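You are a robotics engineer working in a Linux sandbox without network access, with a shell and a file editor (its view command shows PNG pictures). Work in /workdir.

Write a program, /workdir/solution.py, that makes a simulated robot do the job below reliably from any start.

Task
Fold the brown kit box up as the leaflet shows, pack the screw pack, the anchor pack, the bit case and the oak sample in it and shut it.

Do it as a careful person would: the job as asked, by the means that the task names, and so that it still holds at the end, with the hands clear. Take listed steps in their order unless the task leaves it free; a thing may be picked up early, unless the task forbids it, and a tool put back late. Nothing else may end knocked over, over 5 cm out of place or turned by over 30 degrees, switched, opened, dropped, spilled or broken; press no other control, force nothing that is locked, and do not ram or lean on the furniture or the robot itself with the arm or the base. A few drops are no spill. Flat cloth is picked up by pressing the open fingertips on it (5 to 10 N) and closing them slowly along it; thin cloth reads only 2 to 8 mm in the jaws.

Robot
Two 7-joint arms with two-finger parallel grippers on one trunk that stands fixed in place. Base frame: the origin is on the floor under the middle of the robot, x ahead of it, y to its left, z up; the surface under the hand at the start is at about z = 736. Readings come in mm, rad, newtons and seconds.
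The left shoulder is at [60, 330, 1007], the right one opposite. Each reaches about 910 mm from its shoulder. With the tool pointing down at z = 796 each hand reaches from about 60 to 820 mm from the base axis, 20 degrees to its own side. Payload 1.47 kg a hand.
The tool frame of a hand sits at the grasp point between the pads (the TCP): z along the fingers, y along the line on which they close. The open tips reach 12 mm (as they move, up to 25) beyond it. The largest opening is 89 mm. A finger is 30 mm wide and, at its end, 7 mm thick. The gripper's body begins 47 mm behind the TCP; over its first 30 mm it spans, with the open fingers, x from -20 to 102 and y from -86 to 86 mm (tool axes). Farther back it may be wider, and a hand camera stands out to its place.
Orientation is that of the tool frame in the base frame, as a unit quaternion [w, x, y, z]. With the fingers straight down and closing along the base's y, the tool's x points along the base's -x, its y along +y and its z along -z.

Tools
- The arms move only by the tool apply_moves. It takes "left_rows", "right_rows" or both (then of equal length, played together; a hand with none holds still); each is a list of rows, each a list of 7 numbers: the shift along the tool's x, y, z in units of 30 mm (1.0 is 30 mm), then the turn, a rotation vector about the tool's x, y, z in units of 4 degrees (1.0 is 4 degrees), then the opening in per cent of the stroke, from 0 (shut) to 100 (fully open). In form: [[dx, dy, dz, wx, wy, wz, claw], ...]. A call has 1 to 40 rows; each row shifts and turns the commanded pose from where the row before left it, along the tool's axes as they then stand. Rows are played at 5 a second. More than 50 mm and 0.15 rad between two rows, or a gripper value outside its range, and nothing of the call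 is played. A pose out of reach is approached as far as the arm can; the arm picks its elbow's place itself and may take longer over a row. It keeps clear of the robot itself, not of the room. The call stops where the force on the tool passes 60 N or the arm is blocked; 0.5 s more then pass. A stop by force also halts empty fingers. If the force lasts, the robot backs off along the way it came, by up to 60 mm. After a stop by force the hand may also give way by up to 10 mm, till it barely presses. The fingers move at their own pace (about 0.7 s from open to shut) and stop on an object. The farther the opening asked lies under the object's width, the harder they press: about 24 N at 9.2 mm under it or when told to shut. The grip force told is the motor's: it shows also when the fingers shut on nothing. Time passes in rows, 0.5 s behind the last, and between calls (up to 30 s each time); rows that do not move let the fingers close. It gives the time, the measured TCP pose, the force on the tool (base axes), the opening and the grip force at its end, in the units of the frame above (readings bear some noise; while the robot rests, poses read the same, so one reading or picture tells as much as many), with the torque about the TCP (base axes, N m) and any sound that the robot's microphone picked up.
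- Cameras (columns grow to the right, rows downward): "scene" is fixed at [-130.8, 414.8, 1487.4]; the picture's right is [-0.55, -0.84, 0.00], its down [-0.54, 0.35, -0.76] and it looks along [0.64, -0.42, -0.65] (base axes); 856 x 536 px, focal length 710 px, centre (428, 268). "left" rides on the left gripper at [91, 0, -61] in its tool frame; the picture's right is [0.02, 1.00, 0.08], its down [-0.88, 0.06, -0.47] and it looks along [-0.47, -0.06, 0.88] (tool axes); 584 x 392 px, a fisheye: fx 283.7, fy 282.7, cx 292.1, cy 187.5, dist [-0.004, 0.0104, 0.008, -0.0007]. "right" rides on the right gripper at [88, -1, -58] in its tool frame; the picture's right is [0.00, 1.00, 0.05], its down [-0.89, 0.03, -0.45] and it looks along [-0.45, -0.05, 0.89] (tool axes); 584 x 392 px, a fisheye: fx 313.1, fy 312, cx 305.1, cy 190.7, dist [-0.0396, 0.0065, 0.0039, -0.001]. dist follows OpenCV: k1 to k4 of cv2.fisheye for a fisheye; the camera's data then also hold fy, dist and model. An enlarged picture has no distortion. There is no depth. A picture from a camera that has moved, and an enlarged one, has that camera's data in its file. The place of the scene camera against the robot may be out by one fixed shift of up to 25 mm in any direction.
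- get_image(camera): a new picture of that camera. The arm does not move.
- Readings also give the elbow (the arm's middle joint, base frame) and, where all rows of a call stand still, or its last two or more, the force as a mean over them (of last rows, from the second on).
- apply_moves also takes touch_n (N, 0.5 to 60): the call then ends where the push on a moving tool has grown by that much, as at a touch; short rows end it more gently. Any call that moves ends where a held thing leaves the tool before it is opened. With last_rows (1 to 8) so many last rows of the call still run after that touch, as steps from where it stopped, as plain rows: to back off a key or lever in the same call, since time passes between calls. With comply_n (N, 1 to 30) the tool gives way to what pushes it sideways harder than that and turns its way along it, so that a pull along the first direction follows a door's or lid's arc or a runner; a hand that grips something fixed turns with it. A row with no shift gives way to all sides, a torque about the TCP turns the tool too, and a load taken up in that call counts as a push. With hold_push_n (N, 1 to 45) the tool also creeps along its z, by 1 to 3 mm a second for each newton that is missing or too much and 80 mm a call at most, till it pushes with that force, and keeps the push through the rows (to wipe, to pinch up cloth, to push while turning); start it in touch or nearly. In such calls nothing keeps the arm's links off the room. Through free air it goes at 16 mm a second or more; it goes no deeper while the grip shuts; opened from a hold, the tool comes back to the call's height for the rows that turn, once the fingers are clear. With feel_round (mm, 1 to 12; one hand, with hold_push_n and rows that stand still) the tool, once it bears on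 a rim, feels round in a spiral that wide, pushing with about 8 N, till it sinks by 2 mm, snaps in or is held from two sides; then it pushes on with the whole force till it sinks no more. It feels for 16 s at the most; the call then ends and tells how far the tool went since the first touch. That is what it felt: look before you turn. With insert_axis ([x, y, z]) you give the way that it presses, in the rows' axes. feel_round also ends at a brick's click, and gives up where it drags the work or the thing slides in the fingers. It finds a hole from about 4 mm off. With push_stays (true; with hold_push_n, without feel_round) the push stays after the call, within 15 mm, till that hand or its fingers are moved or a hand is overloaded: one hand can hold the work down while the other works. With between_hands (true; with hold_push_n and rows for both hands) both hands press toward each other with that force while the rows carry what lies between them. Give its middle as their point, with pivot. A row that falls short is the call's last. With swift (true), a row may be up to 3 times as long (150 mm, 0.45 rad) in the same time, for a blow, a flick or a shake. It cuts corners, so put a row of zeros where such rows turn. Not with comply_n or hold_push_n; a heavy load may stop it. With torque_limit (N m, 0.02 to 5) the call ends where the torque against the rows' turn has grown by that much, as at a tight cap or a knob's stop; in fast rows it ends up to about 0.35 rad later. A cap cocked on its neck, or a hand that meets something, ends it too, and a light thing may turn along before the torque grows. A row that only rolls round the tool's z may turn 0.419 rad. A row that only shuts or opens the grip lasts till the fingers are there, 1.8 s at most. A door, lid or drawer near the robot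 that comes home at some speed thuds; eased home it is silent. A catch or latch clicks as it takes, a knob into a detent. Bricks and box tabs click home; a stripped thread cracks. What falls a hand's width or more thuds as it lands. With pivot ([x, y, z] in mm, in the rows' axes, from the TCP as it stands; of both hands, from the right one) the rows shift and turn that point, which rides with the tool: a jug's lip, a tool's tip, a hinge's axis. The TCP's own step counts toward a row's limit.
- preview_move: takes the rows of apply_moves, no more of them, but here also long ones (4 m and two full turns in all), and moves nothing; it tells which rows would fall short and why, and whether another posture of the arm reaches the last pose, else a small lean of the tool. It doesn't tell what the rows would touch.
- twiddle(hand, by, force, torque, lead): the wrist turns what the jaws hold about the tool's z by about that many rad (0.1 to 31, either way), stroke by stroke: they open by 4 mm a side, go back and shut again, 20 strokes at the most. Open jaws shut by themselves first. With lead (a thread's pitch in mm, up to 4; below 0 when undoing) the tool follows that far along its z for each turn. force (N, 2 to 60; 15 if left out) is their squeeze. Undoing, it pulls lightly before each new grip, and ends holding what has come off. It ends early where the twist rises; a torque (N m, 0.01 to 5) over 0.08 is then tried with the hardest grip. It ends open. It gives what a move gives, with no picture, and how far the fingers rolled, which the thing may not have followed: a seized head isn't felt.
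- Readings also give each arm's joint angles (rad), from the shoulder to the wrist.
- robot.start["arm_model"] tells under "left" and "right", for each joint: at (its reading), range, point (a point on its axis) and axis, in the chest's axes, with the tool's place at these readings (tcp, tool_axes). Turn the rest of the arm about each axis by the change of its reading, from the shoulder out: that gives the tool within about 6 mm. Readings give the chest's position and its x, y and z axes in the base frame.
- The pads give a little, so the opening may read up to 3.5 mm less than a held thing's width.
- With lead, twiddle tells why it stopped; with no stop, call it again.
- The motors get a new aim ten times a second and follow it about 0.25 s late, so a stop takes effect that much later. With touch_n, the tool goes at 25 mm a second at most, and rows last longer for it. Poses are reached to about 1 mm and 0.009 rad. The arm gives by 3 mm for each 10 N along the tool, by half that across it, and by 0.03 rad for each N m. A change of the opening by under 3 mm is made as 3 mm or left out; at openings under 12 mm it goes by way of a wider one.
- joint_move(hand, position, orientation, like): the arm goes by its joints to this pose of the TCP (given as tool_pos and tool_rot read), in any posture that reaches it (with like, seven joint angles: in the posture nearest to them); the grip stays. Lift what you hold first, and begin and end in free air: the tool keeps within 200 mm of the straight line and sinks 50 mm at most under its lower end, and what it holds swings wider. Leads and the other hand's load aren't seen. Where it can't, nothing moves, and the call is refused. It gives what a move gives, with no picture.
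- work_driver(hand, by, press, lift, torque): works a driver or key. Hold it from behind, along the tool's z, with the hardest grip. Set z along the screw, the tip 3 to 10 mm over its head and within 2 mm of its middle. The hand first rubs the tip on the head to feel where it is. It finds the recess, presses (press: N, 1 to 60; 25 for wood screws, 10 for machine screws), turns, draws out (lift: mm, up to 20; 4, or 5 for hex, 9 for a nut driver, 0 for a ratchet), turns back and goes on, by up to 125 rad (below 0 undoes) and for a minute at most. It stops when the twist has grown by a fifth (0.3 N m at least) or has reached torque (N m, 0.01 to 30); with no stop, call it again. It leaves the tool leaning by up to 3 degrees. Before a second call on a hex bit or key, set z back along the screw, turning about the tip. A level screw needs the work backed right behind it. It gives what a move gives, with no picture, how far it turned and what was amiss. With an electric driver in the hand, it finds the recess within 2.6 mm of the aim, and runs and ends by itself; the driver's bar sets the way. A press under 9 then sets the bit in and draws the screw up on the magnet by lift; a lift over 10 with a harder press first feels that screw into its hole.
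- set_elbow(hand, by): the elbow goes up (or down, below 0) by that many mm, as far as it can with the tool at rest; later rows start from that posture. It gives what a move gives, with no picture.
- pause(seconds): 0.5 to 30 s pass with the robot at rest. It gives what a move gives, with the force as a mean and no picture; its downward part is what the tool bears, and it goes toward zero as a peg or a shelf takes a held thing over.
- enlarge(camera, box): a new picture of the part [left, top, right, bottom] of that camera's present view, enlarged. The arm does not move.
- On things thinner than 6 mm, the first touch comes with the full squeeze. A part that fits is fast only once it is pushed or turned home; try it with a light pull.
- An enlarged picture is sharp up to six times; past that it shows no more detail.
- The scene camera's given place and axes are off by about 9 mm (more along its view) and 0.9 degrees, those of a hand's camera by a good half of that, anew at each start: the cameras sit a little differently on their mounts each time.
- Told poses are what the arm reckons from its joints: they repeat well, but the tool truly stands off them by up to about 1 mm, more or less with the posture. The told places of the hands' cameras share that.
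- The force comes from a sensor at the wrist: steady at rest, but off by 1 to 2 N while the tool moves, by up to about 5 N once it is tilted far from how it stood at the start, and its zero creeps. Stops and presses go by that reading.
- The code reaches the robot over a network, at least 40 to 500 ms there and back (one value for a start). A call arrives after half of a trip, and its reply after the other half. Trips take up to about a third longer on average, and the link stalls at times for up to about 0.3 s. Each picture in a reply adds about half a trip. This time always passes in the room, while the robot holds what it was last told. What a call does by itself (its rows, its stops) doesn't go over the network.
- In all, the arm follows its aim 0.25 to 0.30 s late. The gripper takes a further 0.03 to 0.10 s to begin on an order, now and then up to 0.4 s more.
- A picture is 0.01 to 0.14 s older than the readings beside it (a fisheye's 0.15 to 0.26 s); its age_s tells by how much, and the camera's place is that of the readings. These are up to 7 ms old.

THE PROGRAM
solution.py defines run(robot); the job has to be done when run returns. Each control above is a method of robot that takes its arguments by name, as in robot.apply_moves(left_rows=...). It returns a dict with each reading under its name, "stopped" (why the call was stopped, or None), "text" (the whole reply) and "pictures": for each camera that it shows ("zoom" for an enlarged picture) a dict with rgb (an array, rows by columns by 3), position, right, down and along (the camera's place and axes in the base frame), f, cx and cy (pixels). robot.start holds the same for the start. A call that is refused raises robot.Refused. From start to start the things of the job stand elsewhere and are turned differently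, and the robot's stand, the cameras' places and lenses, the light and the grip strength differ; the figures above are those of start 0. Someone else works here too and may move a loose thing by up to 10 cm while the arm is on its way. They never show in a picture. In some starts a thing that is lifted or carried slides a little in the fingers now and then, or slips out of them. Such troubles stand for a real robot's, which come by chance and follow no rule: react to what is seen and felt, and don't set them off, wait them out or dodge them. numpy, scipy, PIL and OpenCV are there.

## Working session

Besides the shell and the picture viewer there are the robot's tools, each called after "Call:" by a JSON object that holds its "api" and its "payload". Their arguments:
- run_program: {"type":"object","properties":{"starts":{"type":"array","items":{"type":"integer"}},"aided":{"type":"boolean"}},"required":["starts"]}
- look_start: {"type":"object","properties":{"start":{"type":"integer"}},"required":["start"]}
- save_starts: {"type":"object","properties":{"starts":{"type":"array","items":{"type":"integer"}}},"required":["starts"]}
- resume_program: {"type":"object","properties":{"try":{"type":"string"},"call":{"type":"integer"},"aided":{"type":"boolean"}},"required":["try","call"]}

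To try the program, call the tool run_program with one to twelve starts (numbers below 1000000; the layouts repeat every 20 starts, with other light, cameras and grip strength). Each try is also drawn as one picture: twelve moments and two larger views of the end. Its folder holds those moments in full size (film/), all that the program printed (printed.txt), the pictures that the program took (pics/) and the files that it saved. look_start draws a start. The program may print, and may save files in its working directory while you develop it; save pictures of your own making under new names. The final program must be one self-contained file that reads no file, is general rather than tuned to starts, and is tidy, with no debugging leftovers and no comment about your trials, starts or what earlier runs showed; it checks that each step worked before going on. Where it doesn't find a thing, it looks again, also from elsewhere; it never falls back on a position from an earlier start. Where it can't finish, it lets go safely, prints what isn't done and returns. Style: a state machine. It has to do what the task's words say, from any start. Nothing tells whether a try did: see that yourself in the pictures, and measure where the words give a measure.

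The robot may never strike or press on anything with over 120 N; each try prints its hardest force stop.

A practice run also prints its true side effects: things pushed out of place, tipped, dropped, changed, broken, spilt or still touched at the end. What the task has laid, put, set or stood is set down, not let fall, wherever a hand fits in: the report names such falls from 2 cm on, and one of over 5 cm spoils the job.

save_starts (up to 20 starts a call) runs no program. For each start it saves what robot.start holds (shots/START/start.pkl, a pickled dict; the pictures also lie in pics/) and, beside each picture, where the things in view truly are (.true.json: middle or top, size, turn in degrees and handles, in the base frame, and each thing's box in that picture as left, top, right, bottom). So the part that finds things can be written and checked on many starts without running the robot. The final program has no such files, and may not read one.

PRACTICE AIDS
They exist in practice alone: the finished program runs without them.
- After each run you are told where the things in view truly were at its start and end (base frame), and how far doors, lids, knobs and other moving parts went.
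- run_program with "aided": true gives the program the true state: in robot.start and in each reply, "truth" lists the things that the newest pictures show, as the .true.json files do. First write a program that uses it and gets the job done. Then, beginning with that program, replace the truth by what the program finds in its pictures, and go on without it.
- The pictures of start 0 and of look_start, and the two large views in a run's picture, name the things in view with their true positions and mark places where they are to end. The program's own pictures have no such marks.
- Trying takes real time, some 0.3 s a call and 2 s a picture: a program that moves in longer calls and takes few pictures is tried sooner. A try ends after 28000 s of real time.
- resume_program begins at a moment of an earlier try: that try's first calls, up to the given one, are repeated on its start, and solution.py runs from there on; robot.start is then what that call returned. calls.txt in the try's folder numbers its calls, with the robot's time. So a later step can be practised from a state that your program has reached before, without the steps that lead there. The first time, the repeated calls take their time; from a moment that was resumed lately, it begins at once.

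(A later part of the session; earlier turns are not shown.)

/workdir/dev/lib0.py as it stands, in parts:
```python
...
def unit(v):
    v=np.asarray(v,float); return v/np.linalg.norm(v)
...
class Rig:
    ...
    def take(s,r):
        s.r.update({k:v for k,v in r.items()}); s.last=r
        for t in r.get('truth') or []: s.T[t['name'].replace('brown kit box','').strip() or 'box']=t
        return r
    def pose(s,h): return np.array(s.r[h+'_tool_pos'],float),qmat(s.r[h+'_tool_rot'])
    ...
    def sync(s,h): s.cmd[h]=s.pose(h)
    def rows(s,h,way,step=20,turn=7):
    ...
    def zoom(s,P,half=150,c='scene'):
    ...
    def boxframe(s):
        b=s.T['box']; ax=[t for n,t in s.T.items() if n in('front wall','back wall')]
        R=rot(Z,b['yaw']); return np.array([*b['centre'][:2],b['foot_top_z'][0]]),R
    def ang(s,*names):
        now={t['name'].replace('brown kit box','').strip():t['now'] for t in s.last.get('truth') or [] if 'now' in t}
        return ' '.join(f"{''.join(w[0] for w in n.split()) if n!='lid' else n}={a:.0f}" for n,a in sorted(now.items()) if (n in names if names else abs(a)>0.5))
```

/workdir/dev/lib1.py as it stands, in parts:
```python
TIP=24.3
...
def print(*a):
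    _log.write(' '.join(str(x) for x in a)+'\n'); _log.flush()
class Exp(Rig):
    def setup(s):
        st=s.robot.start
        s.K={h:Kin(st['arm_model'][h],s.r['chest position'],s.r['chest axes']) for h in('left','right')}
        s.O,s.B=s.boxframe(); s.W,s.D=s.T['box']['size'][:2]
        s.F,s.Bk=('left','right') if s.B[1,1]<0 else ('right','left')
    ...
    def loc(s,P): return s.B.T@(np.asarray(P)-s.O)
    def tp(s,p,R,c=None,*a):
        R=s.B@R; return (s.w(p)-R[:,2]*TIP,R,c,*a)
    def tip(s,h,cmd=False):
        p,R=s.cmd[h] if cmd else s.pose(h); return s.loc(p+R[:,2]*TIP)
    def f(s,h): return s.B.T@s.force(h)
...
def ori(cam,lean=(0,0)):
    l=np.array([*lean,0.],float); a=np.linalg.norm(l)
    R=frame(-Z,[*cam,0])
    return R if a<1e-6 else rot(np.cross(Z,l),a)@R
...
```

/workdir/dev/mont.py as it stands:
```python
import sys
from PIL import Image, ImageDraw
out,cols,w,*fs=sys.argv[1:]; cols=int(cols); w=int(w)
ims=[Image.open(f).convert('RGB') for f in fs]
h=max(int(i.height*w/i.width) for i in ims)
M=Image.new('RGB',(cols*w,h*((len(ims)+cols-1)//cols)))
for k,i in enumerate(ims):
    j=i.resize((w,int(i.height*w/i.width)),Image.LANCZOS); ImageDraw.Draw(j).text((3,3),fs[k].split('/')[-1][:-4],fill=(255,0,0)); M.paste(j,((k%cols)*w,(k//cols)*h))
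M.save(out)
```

```bash
cd /workdir; R=$(dev/last); cat $R/log.txt | grep -v "^ear40\|^ear120"; tail -1 $R/calls.txt; python3 dev/mont.py dev/v.png 2 700 $(ls $R/pics/*.png | grep -v /000_ | tail -2)
```

```text
hold tip [ -2.3 -38.3   1.4] F [ 6.  -1.9 30.4] O [-106.8   60.4] [ 0.1  0.1 -0.1]  box [-1.  1.  1.] 180.0 0
hold2 tip [ -1.1 -38.5   2. ] F [ 1.9  1.7 27.8] O [-106.9   60.5] [-0.   0.1 -0.1]  box [-1.  1.  1.] 180.0 0
table tip [-118.2   34.7   -8.6] F [0.1 0.4 2.9] O [  0.1 -39.4] [ 2.1  2.3 28.8]  box [0. 0. 1.] 180.0 0
load tip [-106.9   37.2   -8.1] F [-10.3  -0.3  -0.5] O [  2.  -39.6] [ 4.6  0.6 30. ]  box [3. 0. 1.] 179.0 0
arc tip [-94.8  37.3  23.5] F [-6.4  1.2  0.1] O [  2.2 -39.6] [ 4.9  0.5 30. ] ls=40 box [3. 0. 1.] 179.0 0
  OFF right [ 3.9 -2.7  2. ] [0.531, 0.761, 0.007, 1.461, 0.044, 0.995, 2.08]
off tip [-118.6   34.6   21.5] F [-0.2  0.1  0. ] O [  2.3 -39.6] [ 4.9  0.5 29.8] ls=15 box [3. 0. 1.] 179.0 0
over tip [-34.3  34.7  28.4] F [-1.5  0.1  3.6] O [  2.2 -39.5] [ 4.6  0.6 29.8] ls=129 box [3. 0. 1.] 179.0 0
free tip [-95.8  35.2  73.1] F [-0.1 -0.   0.1] O [  2.2 -39.5] [ 4.9  0.7 30.3] ls=73 box [3. 0. 1.] 179.0 0
table tip [117.   35.4 -11.1] F [0.2 0.1 0. ] O [ -0.4 -39.6] [ 4.9  0.1 30.9] ls=73 box [0. 0. 1.] 179.0 0
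load tip [100.6  35.8 -12.1] F [8.  1.1 0.4] O [ -6.4 -41.6] [-0.9  0.2 29.3] ls=73 box [-9. -2.  1.] -180.0 0
arc tip [86.5 36.3 21. ] F [5.9 2.2 0.1] O [ -7.6 -41.7] [-2.9  0.4 28.4] ls=73 rs=42 box [-11.  -2.   1.] -180.0 0
  OFF right [-3.8 -1.3 -1.2] [0.691, 0.187, 0.162, 2.428, -0.215, 0.478, 2.621]
off tip [110.5  34.8  22.2] F [0.1 0.3 0. ] O [ -7.6 -41.7] [-2.9  0.4 28.4] ls=73 rs=16 box [-11.  -2.   1.] -180.0 0
  OFF right [2.  0.9 0.8] [0.688, 0.283, 0.059, 2.307, -0.377, 0.433, 2.665]
over tip [34.8 35.9 24.1] F [-0.   0.3  0. ] O [ -7.4 -41.7] [-2.3  0.1 28.9] ls=73 rs=16 box [-11.  -2.   1.] -180.0 0
free tip [95.7 34.8 72.5] F [0.1 0.3 0. ] O [ -7.4 -41.7] [-2.6  0.1 28.8] ls=73 rs=16 box [-11.  -2.   1.] -180.0 0
ear90 tip [72.  89.6 22. ] F [0.4 0.2 0.2] O [  3.1 -39.5] [-1.8 -1.3 29.5] ls=73 rs=16 box [0. 0. 1.] -180.0 0
ear160 tip [83.3 43.6 22.4] F [0.3 0.1 0.1] O [  3.1 -39.5] [-1.8 -1.4 29.6] ls=73 rs=16 box [0. 0. 1.] -180.0 0
free tip [ 86.2 107.2  79.7] F [0.4 0.2 0.1] O [  3.1 -39.4] [-1.6 -1.6 29.9] ls=73 rs=16 box [0. 0. 1.] -180.0 0
ear90 tip [-73.8  89.6  22.9] F [0.3 1.  0.5] O [  3.1 -39.4] [-2.  -0.4 29.6] lbe=89 ls=84 rs=16 box [ 1. -0.  1.] -180.0 0
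ear160 tip [-84.4  43.6  23. ] F [0.7 0.4 0.5] O [  3.1 -39.4] [-1.8 -0.4 29.5] lbe=152 ls=68 rs=16 box [ 1. -0.  1.] -180.0 0
free tip [-86.6 106.8  80.7] F [0.5 0.1 0. ] O [  3.2 -39.3] [-2.  -0.5 29.4] lbe=86 ls=68 rs=16 box [ 1. -0.  1.] -180.0 0
  REM ['stopped in row 3 (left hand): the held thing left the tool; the commanded pose is now the measured one']
  stopped left stopped in row 3 (left hand): the held thing left the tool; the commanded pose is now the measured one
hold tip [-3.8 21.8  7.9] F [ 5.6  2.9 24.8] O [ 13.1 -41.2] [-0.2  0.  -0.1] lbe=86 ls=68 rs=16 box [ 5. -3.  1.] -180.0 0
hold2 tip [-1.8 22.2  7.7] F [-0.2 -3.3 23.4] O [ 13.1 -41.2] [-0.2 -0.1 -0.1] lbe=86 ls=68 rs=16 box [ 5. -3.  1.] -180.0 0
ear90 tip [ 72.9 -89.9  22.5] F [-0.2 -0.4  0. ] O [-6.8 25.3] [ 1.  -2.6 24.4] lbe=86 ls=68 rs=16 box [0. 0. 1.] -180.0 0
ear160 tip [ 84.2 -43.6  22. ] F [-0.5  0.  -0.1] O [-6.8 25.4] [ 0.9 -2.5 24.3] lbe=86 ls=68 rs=16 box [0. 0. 1.] -180.0 0
free tip [  86.8 -107.1   80. ] F [-0.5  0.   0.1] O [-6.7 25.5] [ 1.  -1.3 24.5] lbe=86 ls=68 rs=16 box [0. 0. 1.] -180.0 0
ear90 tip [-72.8 -89.9  22.8] F [-0.5 -0.6  0.4] O [-6.7 25.5] [ 1.2 -1.3 24.6] lbe=86 lfe=90 ls=83 rs=16 box [0. 0. 1.] -180.0 0
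ear160 tip [-83.8 -43.7  22.4] F [ 0.2 -0.1  0.3] O [-6.7 25.5] [ 1.1 -1.3 24.7] lbe=86 lfe=152 ls=68 rs=16 box [0. 0. 1.] -180.0 0
free tip [ -86.7 -106.6   80.2] F [-0.4  0.   0.1] O [-6.7 25.6] [ 1.  -1.2 24.2] lbe=86 lfe=86 ls=68 rs=16 box [0. 0. 1.] -180.0 0
54 125.2 s enlarge
```

View /workdir/dev/v.png

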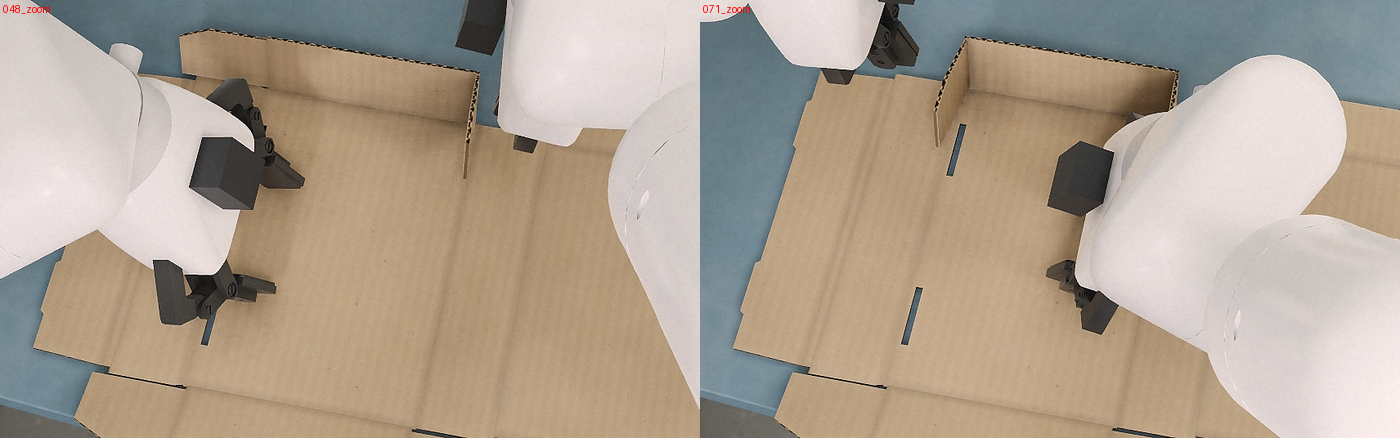

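```bash
cd /workdir && ls && cat dev/mk dev/last && cat dev/lib0.py dev/kin.py dev/lib1.py dev/fold.py dev/e3.py
```

```text
__pycache__
dev
pics
runs
shots
solution.py
start0
#!/bin/bash
cd /workdir; cat "$@" > solution.py; python3 -m py_compile solution.py
#!/bin/bash
ls -d /workdir/runs/* | tail -${1:-1} | head -1
import numpy as np, time
from scipy.spatial.transform import Rotation as Rot, Slerp
np.set_printoptions(precision=1, suppress=True, linewidth=200)
Z=np.array([0,0,1.])
def unit(v):
    v=np.asarray(v,float); return v/np.linalg.norm(v)
def qmat(q): return Rot.from_quat([q[1],q[2],q[3],q[0]]).as_matrix()
def rot(axis,deg): return Rot.from_rotvec(unit(axis)*np.radians(deg)).as_matrix()
def frame(z,x):
    z=unit(z); x=np.asarray(x,float); x=unit(x-z*(x@z)); return np.c_[x,np.cross(z,x),z]
class Rig:
    def __init__(s,robot):
        s.robot=robot; s.T={}; s.r={}; s.take(robot.start)
        if 'left_tool_pos' not in s.r: s.take(robot.pause(seconds=0.5))
        s.cmd={h:s.pose(h) for h in ('left','right')}
        s.claw={h:min(100,max(0,s.r[h+'_gripper_width']/0.888)) for h in ('left','right')}
        for h in s.claw:
            if s.claw[h]<2: s.claw[h]=0
    def take(s,r):
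        s.r.update({k:v for k,v in r.items()}); s.last=r
        for t in r.get('truth') or []: s.T[t['name'].replace('brown kit box','').strip() or 'box']=t
        return r
    def pose(s,h): return np.array(s.r[h+'_tool_pos'],float),qmat(s.r[h+'_tool_rot'])
    def force(s,h): return np.array(s.r[h+'_force'])
    def sync(s,h): s.cmd[h]=s.pose(h)
    def rows(s,h,way,step=20,turn=7):
        p,R=s.cmd[h]; c=s.claw[h]; out=[]
        for w in way:
            p1=np.asarray(w[0],float) if w[0] is not None else p; R1=w[1] if len(w)>1 and w[1] is not None else R; c1=w[2] if len(w)>2 and w[2] is not None else c
            st=w[3] if len(w)>3 else step
            rv=Rot.from_matrix(R.T@R1).as_rotvec()
            n=max(1,int(np.ceil(max(np.linalg.norm(p1-p)/st,np.degrees(np.linalg.norm(rv))/turn)-1e-6)))
            for i in range(n):
                Ri=R@Rot.from_rotvec(rv*i/n).as_matrix()
                out.append([*(Ri.T@(p1-p)/n/30),*(np.degrees(rv)/n/4),float(c+(c1-c)*(i+1)/n)])
            p,R,c=p1,R1,c1
        return [[float(x) for x in r] for r in out],(p,R),c
    def go(s,h,*way,step=20,turn=7,**kw):
        rows,end,c=s.rows(h,way,step,turn); short=False
        for i in range(0,len(rows),40):
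            r=s.take(s.robot.apply_moves(**{h+'_rows':rows[i:i+40]},**kw))
            rem=[l for l in r['text'].split('\n') if not l.startswith(('time_s','left_','right_','chest','left joints allow','right joints allow')) and 'as was asked' not in l]
            if rem: print('  REM',rem); short=True
            if r['stopped']: break
        s.claw[h]=c
        if r['stopped']:
            (print('  stopped',h,r['stopped']) if 'as was asked' not in r['stopped'] else None); s.sync(h)
        else:
            s.cmd[h]=end
            d=np.linalg.norm(end[0]-s.pose(h)[0])
            if 'hold_push_n' in kw: s.sync(h)
            elif d>2+0.7*np.linalg.norm(s.force(h)): print('  OFF',h,end[0]-s.pose(h)[0],s.r[h+'_joint angles']); s.sync(h)
        return r
    def jm(s,h,p,R,like=None):
        q=Rot.from_matrix(R).as_quat()
        kw={} if like is None else {'like':[float(x) for x in like]}
        r=s.take(s.robot.joint_move(hand=h,position=[float(x) for x in p],orientation=[float(q[3]),*map(float,q[:3])],**kw)); s.sync(h); return r
    def pic(s,c='scene'): return s.take(s.robot.get_image(camera=c))
    def zoom(s,P,half=150,c='scene'):
        k=s.robot.start['pictures'].get('scene') if c=='scene' and 'scene' in s.robot.start.get('pictures',{}) else s.pic(c)['pictures'][c]
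        if c=='scene': s.robot.start.setdefault('pictures',{})['scene']=k
        d=np.asarray(P)-k['position']; x,y,z=d@k['right'],d@k['down'],d@k['along']
        if 'dist' in k:
            r=np.hypot(x,y); th=np.arctan2(r,z); u,v=k['cx']+k['f']*th*x/r,k['cy']+k['f']*th*y/r
        else: u,v=k['cx']+k['f']*x/z,k['cy']+k['f']*y/z
        a=k['f']*half/np.linalg.norm(d); Hh,Ww=k['rgb'].shape[:2]
        return s.take(s.robot.enlarge(camera=c,box=[int(max(0,u-a*1.5)),int(max(0,v-a)),int(min(Ww,u+a*1.5)),int(min(Hh,v+a))]))
    def boxframe(s):
        b=s.T['box']; ax=[t for n,t in s.T.items() if n in('front wall','back wall')]
        R=rot(Z,b['yaw']); return np.array([*b['centre'][:2],b['foot_top_z'][0]]),R
    def ang(s,*names):
        now={t['name'].replace('brown kit box','').strip():t['now'] for t in s.last.get('truth') or [] if 'now' in t}
        return ' '.join(f"{''.join(w[0] for w in n.split()) if n!='lid' else n}={a:.0f}" for n,a in sorted(now.items()) if (n in names if names else abs(a)>0.5))
class Kin:
    def __init__(s,m,chest_p,chest_R):
        s.q0=np.array(m['at']); s.lim=np.array(m['range']); C=np.array(chest_R).T; c=np.array(chest_p)
        s.P=np.array(m['point'])@C.T+c; s.A=np.array([unit(a) for a in m['axis']])@C.T
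        s.tcp=C@np.array(m['tcp'])+c; s.R0=C@np.array(m['tool_axes']).T
    def fk(s,q):
        R=np.eye(3); t=np.zeros(3); P=np.zeros((7,3)); A=np.zeros((7,3))
        Rs=Rot.from_rotvec(s.A*(np.asarray(q)-s.q0)[:,None]).as_matrix()
        for i in range(7):
            P[i]=R@s.P[i]+t; A[i]=R@s.A[i]
            t=t+R@(s.P[i]-Rs[i]@s.P[i]); R=R@Rs[i]
        return R@s.tcp+t,R@s.R0,P,A
    def ik(s,p,R,q,it=60):
        q=np.array(q,float)
        for _ in range(it):
            pp,RR,P,A=s.fk(q)
            e=np.r_[(p-pp)/300,Rot.from_matrix(R@RR.T).as_rotvec()]
            if np.abs(e).max()<1e-3: break
            J=np.r_[np.cross(A,pp-P).T/300,A.T]
            d=J.T@np.linalg.solve(J@J.T+1e-3*np.eye(6),e)
            q=q+d*min(1,0.4/np.abs(d).max())
        return q,np.abs(e).max()
    def natural(s,p,R):
        w=np.asarray(p)-R[:,2]*250-s.P[0]; sg=s.A[0][2]
        q=np.array([sg*np.arctan2(w[1],w[0]),0.2,0,1.5,0,1.2,0])
        _,RR,_,A=s.fk(q); x=R[:,0]
        q[6]=np.arctan2(np.cross(RR[:,0],x)@A[6],RR[:,0]@x)
        q,e=s.ik(p,R,q); q[6]=(q[6]+np.pi)%(2*np.pi)-np.pi
        return q,e
TIP=24.3
_log=open('log.txt','w')
def print(*a):
    _log.write(' '.join(str(x) for x in a)+'\n'); _log.flush()
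class Exp(Rig):
    def setup(s):
        st=s.robot.start
        s.K={h:Kin(st['arm_model'][h],s.r['chest position'],s.r['chest axes']) for h in('left','right')}
        s.O,s.B=s.boxframe(); s.W,s.D=s.T['box']['size'][:2]
        s.F,s.Bk=('left','right') if s.B[1,1]<0 else ('right','left')
    def w(s,p): return s.O+s.B@np.asarray(p,float)
    def loc(s,P): return s.B.T@(np.asarray(P)-s.O)
    def tp(s,p,R,c=None,*a):
        R=s.B@R; return (s.w(p)-R[:,2]*TIP,R,c,*a)
    def tip(s,h,cmd=False):
        p,R=s.cmd[h] if cmd else s.pose(h); return s.loc(p+R[:,2]*TIP)
    def f(s,h): return s.B.T@s.force(h)
    def jump(s,h,p,R):
        P,R,_=s.tp(p,R); q,e=s.K[h].natural(P,R); r=s.jm(h,P,R,q); print('jump',h,q.round(2).tolist(),r[h+'_joint angles'],r['stopped'],r['time_s']); return r
    def rep(s,h,tag=''):
        o='left' if h=='right' else 'right'
        print(tag,'tip',s.tip(h),'F',s.f(h),'O',s.tip(o)[:2],s.f(o),s.ang(),'box',s.loc(s.T['box']['centre']).round(0),s.T['box']['yaw'],s.T['box']['tilt'])
def ori(cam,lean=(0,0)):
    l=np.array([*lean,0.],float); a=np.linalg.norm(l)
    R=frame(-Z,[*cam,0])
    return R if a<1e-6 else rot(np.cross(Z,l),a)@R
def both(g,wl,wr,step=20,turn=7,**kw):
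    (a,ea,ca),(b,eb,cb)=g.rows('left',wl,step,turn),g.rows('right',wr,step,turn)
    n=max(len(a),len(b)); a+=[[0]*6+[ca]]*(n-len(a)); b+=[[0]*6+[cb]]*(n-len(b))
    r=g.take(g.robot.apply_moves(left_rows=a,right_rows=b,**kw)); g.cmd={'left':ea,'right':eb}; g.claw={'left':ca,'right':cb}
    rem=[l for l in r['text'].split('\n') if not l.startswith(('time_s','left_','right_','chest','left joints allow','right joints allow')) and 'as was asked' not in l]
    if rem: print('  REM',rem); g.sync('left'); g.sync('right')
    return r
def hold(g,h,p,R,c,n=20):
    g.go(h,g.tp([*p,70],R,c),g.tp([*p,12],R,c),step=40); g.go(h,g.tp([*p,-20],R),step=4,touch_n=3)
    g.go(h,*[(None,)]*6,hold_push_n=n,push_stays=True,insert_axis=(g.cmd[h][1].T@-Z).tolist()); g.rep(h,'hold')
sd=lambda a:np.sin(np.radians(a)); cd=lambda a:np.cos(np.radians(a))
def hold(g,h,p,R,c,n=20):
    g.go(h,g.tp([*p,70],R,c),g.tp([*p,12],R,c),step=40); g.go(h,g.tp([*p,-20],R),step=4,touch_n=3)
    p0=g.pose(h)[0]; kw=dict(hold_push_n=n,push_stays=True,insert_axis=(g.cmd[h][1].T@-Z).tolist())
    g.go(h,*[(None,)]*6,**kw); g.rep(h,'hold')
    d=(p0-g.pose(h)[0]+0.4*g.force(h))*[1,1,0]
    g.go(h,(g.cmd[h][0]+d,),*[(None,)]*2,**kw); g.rep(h,'hold2')
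def axis(g,h,v): return (g.cmd[h][1].T@g.B@unit(v)).tolist()
def reach(w):
    # fingertip beyond TCP at opening w
    return 25.3-0.00266*(w-19)**2
def pad(g,p,R,c,out):
    # p: tip edge of the pad of the finger on the side `out`
    w=c*0.888; R=g.B@R; y=R[:,1]*np.sign(R[:,1]@g.B@np.asarray(out,float)); return (g.w(p)-y*w/2-R[:,2]*reach(w),R,c)
still=lambda n:[(None,)]*n
def side(g,h,s,y,H,cam=(0,1)):
    W=g.W
    def cor(x,z,L): return pad(g,[s*(W/2+x),y,z],ori(cam,(s*L,0)),100,[s,0,0])
    def at(a,r): return cor(r*cd(a)+1.5*sd(a),1.5+r*sd(a)-1.5*cd(a),12)
    g.go(h,cor(H+6,70,5),cor(H+6,8,5),step=40); g.go(h,cor(H+6,-3,5),step=2,touch_n=3); g.rep(h,'table')
    kw=dict(hold_push_n=11,insert_axis=axis(g,h,[-s,0,0]))
    g.go(h,(g.cmd[h][0]-Z*0.3,),*still(9),**kw); g.rep(h,'load')
    e=g.cmd[h][0]
    g.go(h,*[(e+s*g.B[:,0]*(H*cd(a)-H)+Z*H*sd(a),) for a in (4,9,15,21,28,35,42)],step=10,**kw); g.rep(h,f'arc')
    g.go(h,(g.cmd[h][0]+s*g.B[:,0]*28,)); g.sync(h); g.rep(h,'off')
    g.go(h,cor(H+8,5,12),cor(H-4,5,12),*[at(a,r) for a,r in ((15,H-8),(25,H-10))],*[at(a,H-11) for a in range(40,131,15)],at(140,H-11),*still(20),step=12); g.rep(h,'over')
    g.go(h,at(110,H-10),at(80,H-10),cor(35,H-5,12),cor(35,75,12)); g.rep(h,'free')
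def ear(g,h,s,e,H,amax=135,cam=(0,1),lean=10):
    W,D=g.W,g.D; R=ori(cam,(0,e*lean))
    def at(a,r=36,z=22):
        c=np.array([s*(W/2+2),e*(D/2-3)]); u=np.array([-s*sd(a),e*cd(a)]); n=np.array([s*cd(a),e*sd(a)])
        p=c+r*u+n*(1.5+7*abs(n[0])+15*abs(n[1]))
        return g.tp([*p,z],R,0)
    g.go(h,at(-40,40,75),at(-40,40),step=40); 
    for aa in ((-20,0,20,40),(60,75,90),(105,120),(amax,)):
        g.go(h,*[at(a) for a in aa],*still(2),step=15); g.rep(h,f'ear{aa[-1]}')
    g.go(h,*still(15),at(110),at(85),at(60),at(60,36,80)); g.rep(h,'free')
def run(robot):
    g=Exp(robot); g.setup(); F,B=g.F,g.Bk; W,D=g.W,g.D
    H=49.5
    RF=ori((0,-1),(0,-25)); RB=ori((0,1),(0,25))
    hold(g,F,[0,-40],RF,80,30); g.O,g.B=g.boxframe()
    side(g,B,-1,35,H)
    g.go(B,g.tp([-W/2,120,100],ori((0,1))),g.tp([W/2,120,100],ori((0,1))),step=40)
    g.O,g.B=g.boxframe()
    side(g,B,1,35,H); g.zoom(g.w([0,0,0]),150)
    g.O,g.B=g.boxframe()
    ear(g,B,1,1,H,160)
    ear(g,B,-1,1,H,160); g.zoom(g.w([0,0,0]),150)
    g.sync(F); g.go(F,(g.cmd[F][0]+Z*90,)); g.sync(F)
    hold(g,B,[0,25],RB,50,25); g.O,g.B=g.boxframe()
    ear(g,F,1,-1,H,160,(0,-1))
    ear(g,F,-1,-1,H,160,(0,-1)); g.zoom(g.w([0,0,0]),150)
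```

```bash
cd /workdir && ls runs dev start0/pics pics | head -120 && cat runs/018*/log.txt && cat runs/018*/calls.txt | head -70
```

```text
dev:
cam.py
e1.py
e2.py
e3.py
fold.py
geo.py
kin.py
last
lib0.py
lib1.py
m0.png
m12.png
m16.png
m4.png
m8.png
mk
mont.py
v.png

pics:

runs:
002_start5
003_start16
005_start1
006_start1
007_start1
008_start1
009_start1
010_start1
012_start148
013_start148
014_start148
015_start148
016_start148
017_start148
018_start148

start0/pics:
000_left.json
000_left.png
000_right.json
000_right.png
000_scene.json
000_scene.png
hold tip [ -2.3 -38.3   1.4] F [ 6.  -1.9 30.4] O [-106.8   60.4] [ 0.1  0.1 -0.1]  box [-1.  1.  1.] 180.0 0
hold2 tip [ -1.1 -38.5   2. ] F [ 1.9  1.7 27.8] O [-106.9   60.5] [-0.   0.1 -0.1]  box [-1.  1.  1.] 180.0 0
table tip [-118.2   34.7   -8.6] F [0.1 0.4 2.9] O [  0.1 -39.4] [ 2.1  2.3 28.8]  box [0. 0. 1.] 180.0 0
load tip [-106.9   37.2   -8.1] F [-10.3  -0.3  -0.5] O [  2.  -39.6] [ 4.6  0.6 30. ]  box [3. 0. 1.] 179.0 0
arc tip [-94.8  37.3  23.5] F [-6.4  1.2  0.1] O [  2.2 -39.6] [ 4.9  0.5 30. ] ls=40 box [3. 0. 1.] 179.0 0
  OFF right [ 3.9 -2.7  2. ] [0.531, 0.761, 0.007, 1.461, 0.044, 0.995, 2.08]
off tip [-118.6   34.6   21.5] F [-0.2  0.1  0. ] O [  2.3 -39.6] [ 4.9  0.5 29.8] ls=15 box [3. 0. 1.] 179.0 0
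over tip [-34.3  34.7  28.4] F [-1.5  0.1  3.6] O [  2.2 -39.5] [ 4.6  0.6 29.8] ls=129 box [3. 0. 1.] 179.0 0
free tip [-95.8  35.2  73.1] F [-0.1 -0.   0.1] O [  2.2 -39.5] [ 4.9  0.7 30.3] ls=73 box [3. 0. 1.] 179.0 0
table tip [117.   35.4 -11.1] F [0.2 0.1 0. ] O [ -0.4 -39.6] [ 4.9  0.1 30.9] ls=73 box [0. 0. 1.] 179.0 0
load tip [100.6  35.8 -12.1] F [8.  1.1 0.4] O [ -6.4 -41.6] [-0.9  0.2 29.3] ls=73 box [-9. -2.  1.] -180.0 0
arc tip [86.5 36.3 21. ] F [5.9 2.2 0.1] O [ -7.6 -41.7] [-2.9  0.4 28.4] ls=73 rs=42 box [-11.  -2.   1.] -180.0 0
  OFF right [-3.8 -1.3 -1.2] [0.691, 0.187, 0.162, 2.428, -0.215, 0.478, 2.621]
off tip [110.5  34.8  22.2] F [0.1 0.3 0. ] O [ -7.6 -41.7] [-2.9  0.4 28.4] ls=73 rs=16 box [-11.  -2.   1.] -180.0 0
  OFF right [2.  0.9 0.8] [0.688, 0.283, 0.059, 2.307, -0.377, 0.433, 2.665]
over tip [34.8 35.9 24.1] F [-0.   0.3  0. ] O [ -7.4 -41.7] [-2.3  0.1 28.9] ls=73 rs=16 box [-11.  -2.   1.] -180.0 0
free tip [95.7 34.8 72.5] F [0.1 0.3 0. ] O [ -7.4 -41.7] [-2.6  0.1 28.8] ls=73 rs=16 box [-11.  -2.   1.] -180.0 0
ear40 tip [ 97.6 111.3  21.8] F [ 0.3 -0.   0. ] O [  3.  -39.5] [-1.8 -1.4 29.6] ls=73 rs=16 box [0. 0. 1.] -180.0 0
ear90 tip [72.  89.6 22. ] F [0.4 0.2 0.2] O [  3.1 -39.5] [-1.8 -1.3 29.5] ls=73 rs=16 box [0. 0. 1.] -180.0 0
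ear120 tip [68.2 70.7 21.9] F [0.3 0.3 0.3] O [  3.1 -39.5] [-1.6 -1.3 29.5] ls=73 rs=16 box [0. 0. 1.] -180.0 0
ear160 tip [83.3 43.6 22.4] F [0.3 0.1 0.1] O [  3.1 -39.5] [-1.8 -1.4 29.6] ls=73 rs=16 box [0. 0. 1.] -180.0 0
free tip [ 86.2 107.2  79.7] F [0.4 0.2 0.1] O [  3.1 -39.4] [-1.6 -1.6 29.9] ls=73 rs=16 box [0. 0. 1.] -180.0 0
ear40 tip [-99.5 111.5  22.6] F [-0.5  0.5  0.2] O [  3.2 -39.4] [-2.  -0.5 29.6] lbe=34 ls=90 rs=16 box [ 1. -0.  1.] -180.0 0
ear90 tip [-73.8  89.6  22.9] F [0.3 1.  0.5] O [  3.1 -39.4] [-2.  -0.4 29.6] lbe=89 ls=84 rs=16 box [ 1. -0.  1.] -180.0 0
ear120 tip [-69.7  70.   23.2] F [0.4 0.8 0.5] O [  3.1 -39.4] [-2.  -0.4 29.6] lbe=117 ls=77 rs=16 box [ 1. -0.  1.] -180.0 0
ear160 tip [-84.4  43.6  23. ] F [0.7 0.4 0.5] O [  3.1 -39.4] [-1.8 -0.4 29.5] lbe=152 ls=68 rs=16 box [ 1. -0.  1.] -180.0 0
free tip [-86.6 106.8  80.7] F [0.5 0.1 0. ] O [  3.2 -39.3] [-2.  -0.5 29.4] lbe=86 ls=68 rs=16 box [ 1. -0.  1.] -180.0 0
  REM ['stopped in row 3 (left hand): the held thing left the tool; the commanded pose is now the measured one']
  stopped left stopped in row 3 (left hand): the held thing left the tool; the commanded pose is now the measured one
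hold tip [-3.8 21.8  7.9] F [ 5.6  2.9 24.8] O [ 13.1 -41.2] [-0.2  0.  -0.1] lbe=86 ls=68 rs=16 box [ 5. -3.  1.] -180.0 0
hold2 tip [-1.8 22.2  7.7] F [-0.2 -3.3 23.4] O [ 13.1 -41.2] [-0.2 -0.1 -0.1] lbe=86 ls=68 rs=16 box [ 5. -3.  1.] -180.0 0
ear40 tip [  98.5 -111.9   22.2] F [-0.3  0.1  0. ] O [-6.8 25.2] [ 0.9 -2.7 24.3] lbe=86 ls=68 rs=16 box [0. 0. 1.] -180.0 0
ear90 tip [ 72.9 -89.9  22.5] F [-0.2 -0.4  0. ] O [-6.8 25.3] [ 1.  -2.6 24.4] lbe=86 ls=68 rs=16 box [0. 0. 1.] -180.0 0
ear120 tip [ 69.  -71.3  22.2] F [-0.4  0.   0. ] O [-6.8 25.4] [ 1.  -2.6 24.5] lbe=86 ls=68 rs=16 box [0. 0. 1.] -180.0 0
ear160 tip [ 84.2 -43.6  22. ] F [-0.5  0.  -0.1] O [-6.8 25.4] [ 0.9 -2.5 24.3] lbe=86 ls=68 rs=16 box [0. 0. 1.] -180.0 0
free tip [  86.8 -107.1   80. ] F [-0.5  0.   0.1] O [-6.7 25.5] [ 1.  -1.3 24.5] lbe=86 ls=68 rs=16 box [0. 0. 1.] -180.0 0
ear40 tip [ -98.4 -111.8   22.6] F [-0.8 -0.8  0.2] O [-6.7 25.5] [ 1.  -1.2 24.7] lbe=86 lfe=36 ls=89 rs=16 box [0. 0. 1.] -180.0 0
ear90 tip [-72.8 -89.9  22.8] F [-0.5 -0.6  0.4] O [-6.7 25.5] [ 1.2 -1.3 24.6] lbe=86 lfe=90 ls=83 rs=16 box [0. 0. 1.] -180.0 0
ear120 tip [-68.3 -70.6  22.5] F [-0.2 -0.7  0.4] O [-6.7 25.5] [ 1.2 -1.3 24.6] lbe=86 lfe=116 ls=77 rs=16 box [0. 0. 1.] -180.0 0
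ear160 tip [-83.8 -43.7  22.4] F [ 0.2 -0.1  0.3] O [-6.7 25.5] [ 1.1 -1.3 24.7] lbe=86 lfe=152 ls=68 rs=16 box [0. 0. 1.] -180.0 0
free tip [ -86.7 -106.6   80.2] F [-0.4  0.   0.1] O [-6.7 25.6] [ 1.  -1.2 24.2] lbe=86 lfe=86 ls=68 rs=16 box [0. 0. 1.] -180.0 0
1 5.5 s joint_move
2 11.6 s joint_move
3 13.0 s apply_moves
4 14.5 s apply_moves
5 16.4 s apply_moves
6 17.6 s apply_moves
7 19.5 s apply_moves
8 21.3 s apply_moves
9 24.0 s apply_moves
10 26.1 s apply_moves
11 27.2 s apply_moves
12 34.5 s apply_moves
13 36.8 s apply_moves
14 40.0 s apply_moves
15 41.8 s apply_moves
16 43.7 s apply_moves
17 46.4 s apply_moves
18 48.5 s apply_moves
19 49.5 s apply_moves
20 57.6 s apply_moves
21 59.7 s apply_moves
22 59.8 s get_image
23 60.0 s enlarge
24 61.8 s apply_moves
25 64.1 s apply_moves
26 65.8 s apply_moves
27 67.3 s apply_moves
28 69.1 s apply_moves
29 74.3 s apply_moves
30 76.6 s apply_moves
31 78.9 s apply_moves
32 80.5 s apply_moves
33 82.0 s apply_moves
34 83.7 s apply_moves
35 88.8 s apply_moves
36 89.0 s enlarge
37 90.2 s apply_moves
38 91.8 s apply_moves
39 93.0 s apply_moves
40 94.9 s apply_moves
41 96.2 s apply_moves
42 98.2 s apply_moves
43 100.5 s apply_moves
44 102.2 s apply_moves
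45 103.7 s apply_moves
46 105.3 s apply_moves
47 110.4 s apply_moves
48 112.8 s apply_moves
49 115.1 s apply_moves
50 116.8 s apply_moves
51 118.3 s apply_moves
52 120.0 s apply_moves
53 125.0 s apply_moves
54 125.2 s enlarge
```

View /workdir/start0/pics/000_scene.png

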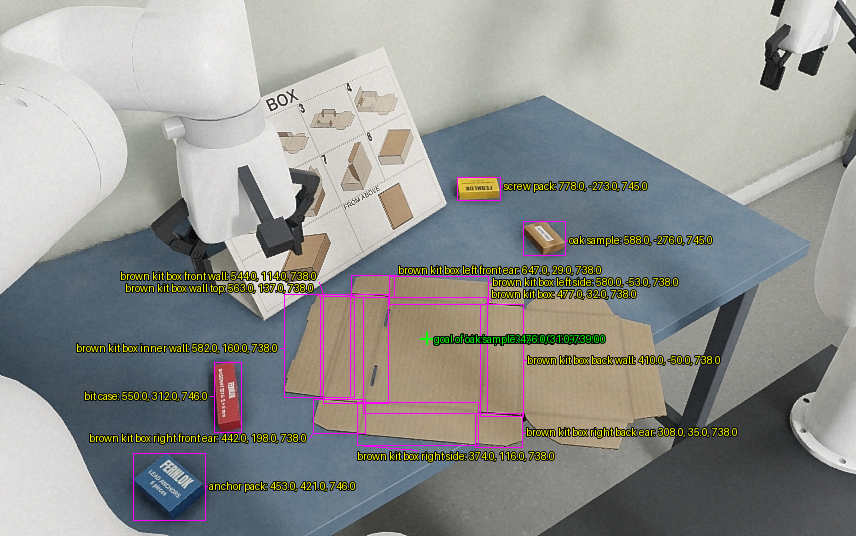

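```bash
cd /workdir && cat > dev/lib2.py <<'EOF'
sd=lambda a:np.sin(np.radians(a)); cd=lambda a:np.cos(np.radians(a))
still=lambda n:[(None,)]*n
def reach(w): return 25.3-0.00266*(w-19)**2
class G(Exp):
    def go(s,h,*way,step=20,turn=7,**kw):
        s.sync(h); rows,end,c=s.rows(h,way,step,turn)
        for i in range(0,len(rows),40):
            r=s.take(s.robot.apply_moves(**{h+'_rows':rows[i:i+40]},**kw))
            rem=[l for l in r['text'].split('\n') if not l.startswith(('time_s','left_','right_','chest','left joints allow','right joints allow')) and 'as was asked' not in l]
            if rem: print('  REM',rem)
            if r['stopped']: break
        s.claw[h]=c; s.sync(h)
        if r['stopped'] and 'left the tool' in r['stopped']: return s.go(h,(end[0],end[1],c),step=step,turn=turn,**kw)
        return r
    def frame(s): s.O,s.B=s.boxframe()
    def axis(s,h,v): return (s.pose(h)[1].T@s.B@unit(v)).tolist()
    def pad(s,p,R,c,out):
        w=c*0.888; R=s.B@R; y=R[:,1]*np.sign(R[:,1]@s.B@np.asarray(out,float)); return (s.w(p)-y*w/2-R[:,2]*reach(w),R,c)
    def padat(s,h,out):
        p,R=s.pose(h); w=s.r[h+'_gripper_width']; y=R[:,1]*np.sign(R[:,1]@s.B@np.asarray(out,float)); return s.loc(p+y*w/2+R[:,2]*reach(w))
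    def by(s,h,*ds):
        p=s.pose(h)[0]; return [(p+s.B@np.asarray(d,float),) for d in ds]
    def rep(s,h,tag='',out=None):
        o='left' if h=='right' else 'right'
        print(f"{s.r['time_s']:.0f}",tag,'tip',s.tip(h) if out is None else s.padat(h,out),'F',s.f(h),'w',s.r[h+'_gripper_width'],'O',s.tip(o)[:2],s.f(o),s.ang(),'box',s.loc(s.T['box']['centre']).round(0),s.T['box']['yaw'],s.T['box']['tilt'])
def hold(g,h,p,R,c,n=20):
    up=TIP-reach(c*.888); 
    g.go(h,g.tp([*p,70],R,c),g.tp([*p,14-up],R,c),step=40); g.go(h,g.tp([*p,-25],R),step=4,touch_n=3)
    g.go(h,*still(6),hold_push_n=n,push_stays=True,insert_axis=g.axis(h,-Z)); g.rep(h,'hold')
def side(g,h,s,y,H,cam=(0,1),wait=20):
    W=g.W; out=[s,0,0]; o='left' if h=='right' else 'right'
    def cor(x,z,L): return g.pad([s*(W/2+x),y,z],ori(cam,(s*L,0)),100,out)
    def at(a,r): return cor(r*cd(a)+1.5*sd(a),1.5+r*sd(a)-1.5*cd(a),8)
    p0=g.pose(o)[0]
    g.go(h,cor(H+6,70,5),cor(H+6,8,5),step=40); g.go(h,cor(H+6,-3,5),step=2,touch_n=3); g.rep(h,'table',out)
    kw=dict(hold_push_n=9,insert_axis=g.axis(h,[-s,0,0]))
    g.go(h,*still(9),**kw); g.rep(h,'load',out)
    g.go(h,*g.by(h,*[[s*(H*cd(a)-H),0,min(H*sd(a),H*.7)] for a in (4,9,15,21,28,35,42,50,58,66)]),step=10,**kw); g.rep(h,'arc',out)
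    g.O=g.O+(g.pose(o)[0]-p0)*[1,1,0]
    g.go(h,at(80,H-12),at(95,H-12),step=10); g.rep(h,'up',out)
    g.go(h,*[at(a,H-12) for a in (110,125,136)],*still(wait),step=12); g.rep(h,'over',out)
    g.go(h,at(110,H-10),at(80,H-10),cor(35,H-5,8),cor(35,75,8)); g.rep(h,'free',out)
def ear(g,h,s,e,H,amax=135,cam=(0,1),lean=10):
    W,D=g.W,g.D; R=ori(cam,(0,e*lean))
    def at(a,r=36,z=22):
        c=np.array([s*(W/2+2),e*(D/2-3)]); u=np.array([-s*sd(a),e*cd(a)]); n=np.array([s*cd(a),e*sd(a)])
        p=c+r*u+n*(1.5+7*abs(n[0])+15*abs(n[1]))
        return g.tp([*p,z],R,0)
    g.go(h,at(-40,40,75),at(-40,40),step=40); 
    g.go(h,*[at(a) for a in (-20,0,20,40,60,75,90,105,120,amax)],*still(12),step=15); g.rep(h,f'ear')
    g.go(h,at(110),at(85),at(60),at(60,36,80)); g.rep(h,'free')
EOF
cat > dev/e4.py <<'EOF'
def run(robot):
    g=G(robot); g.setup(); F,B=g.F,g.Bk; W,D=g.W,g.D
    H=49.5
    RF=ori((0,-1),(0,-25)); RB=ori((0,1),(0,35))
    hold(g,F,[0,-40],RF,80,30); g.frame()
    side(g,B,-1,35,H)
    g.go(B,g.tp([-W/2,120,100],ori((0,1))),g.tp([W/2,120,100],ori((0,1))),step=40)
    side(g,B,1,35,H)
    ear(g,B,1,1,H,160)
    ear(g,B,-1,1,H,160)
    g.go(F,*g.by(F,[0,0,30],[0,-60,100]))
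    hold(g,B,[0,45],RB,60,30); g.frame()
    ear(g,F,1,-1,H,160,(0,-1))
    ear(g,F,-1,-1,H,160,(0,-1)); g.zoom(g.w([0,0,0]),150)
    for n,t in g.T.items(): print(n,t)
EOF
cat > dev/x <<'EOF'
#!/bin/bash
cd /workdir; dev/mk dev/lib0.py dev/kin.py dev/lib1.py dev/lib2.py "$@"
EOF
chmod +x dev/x; dev/x dev/e4.py
```

```text
(no output)
```

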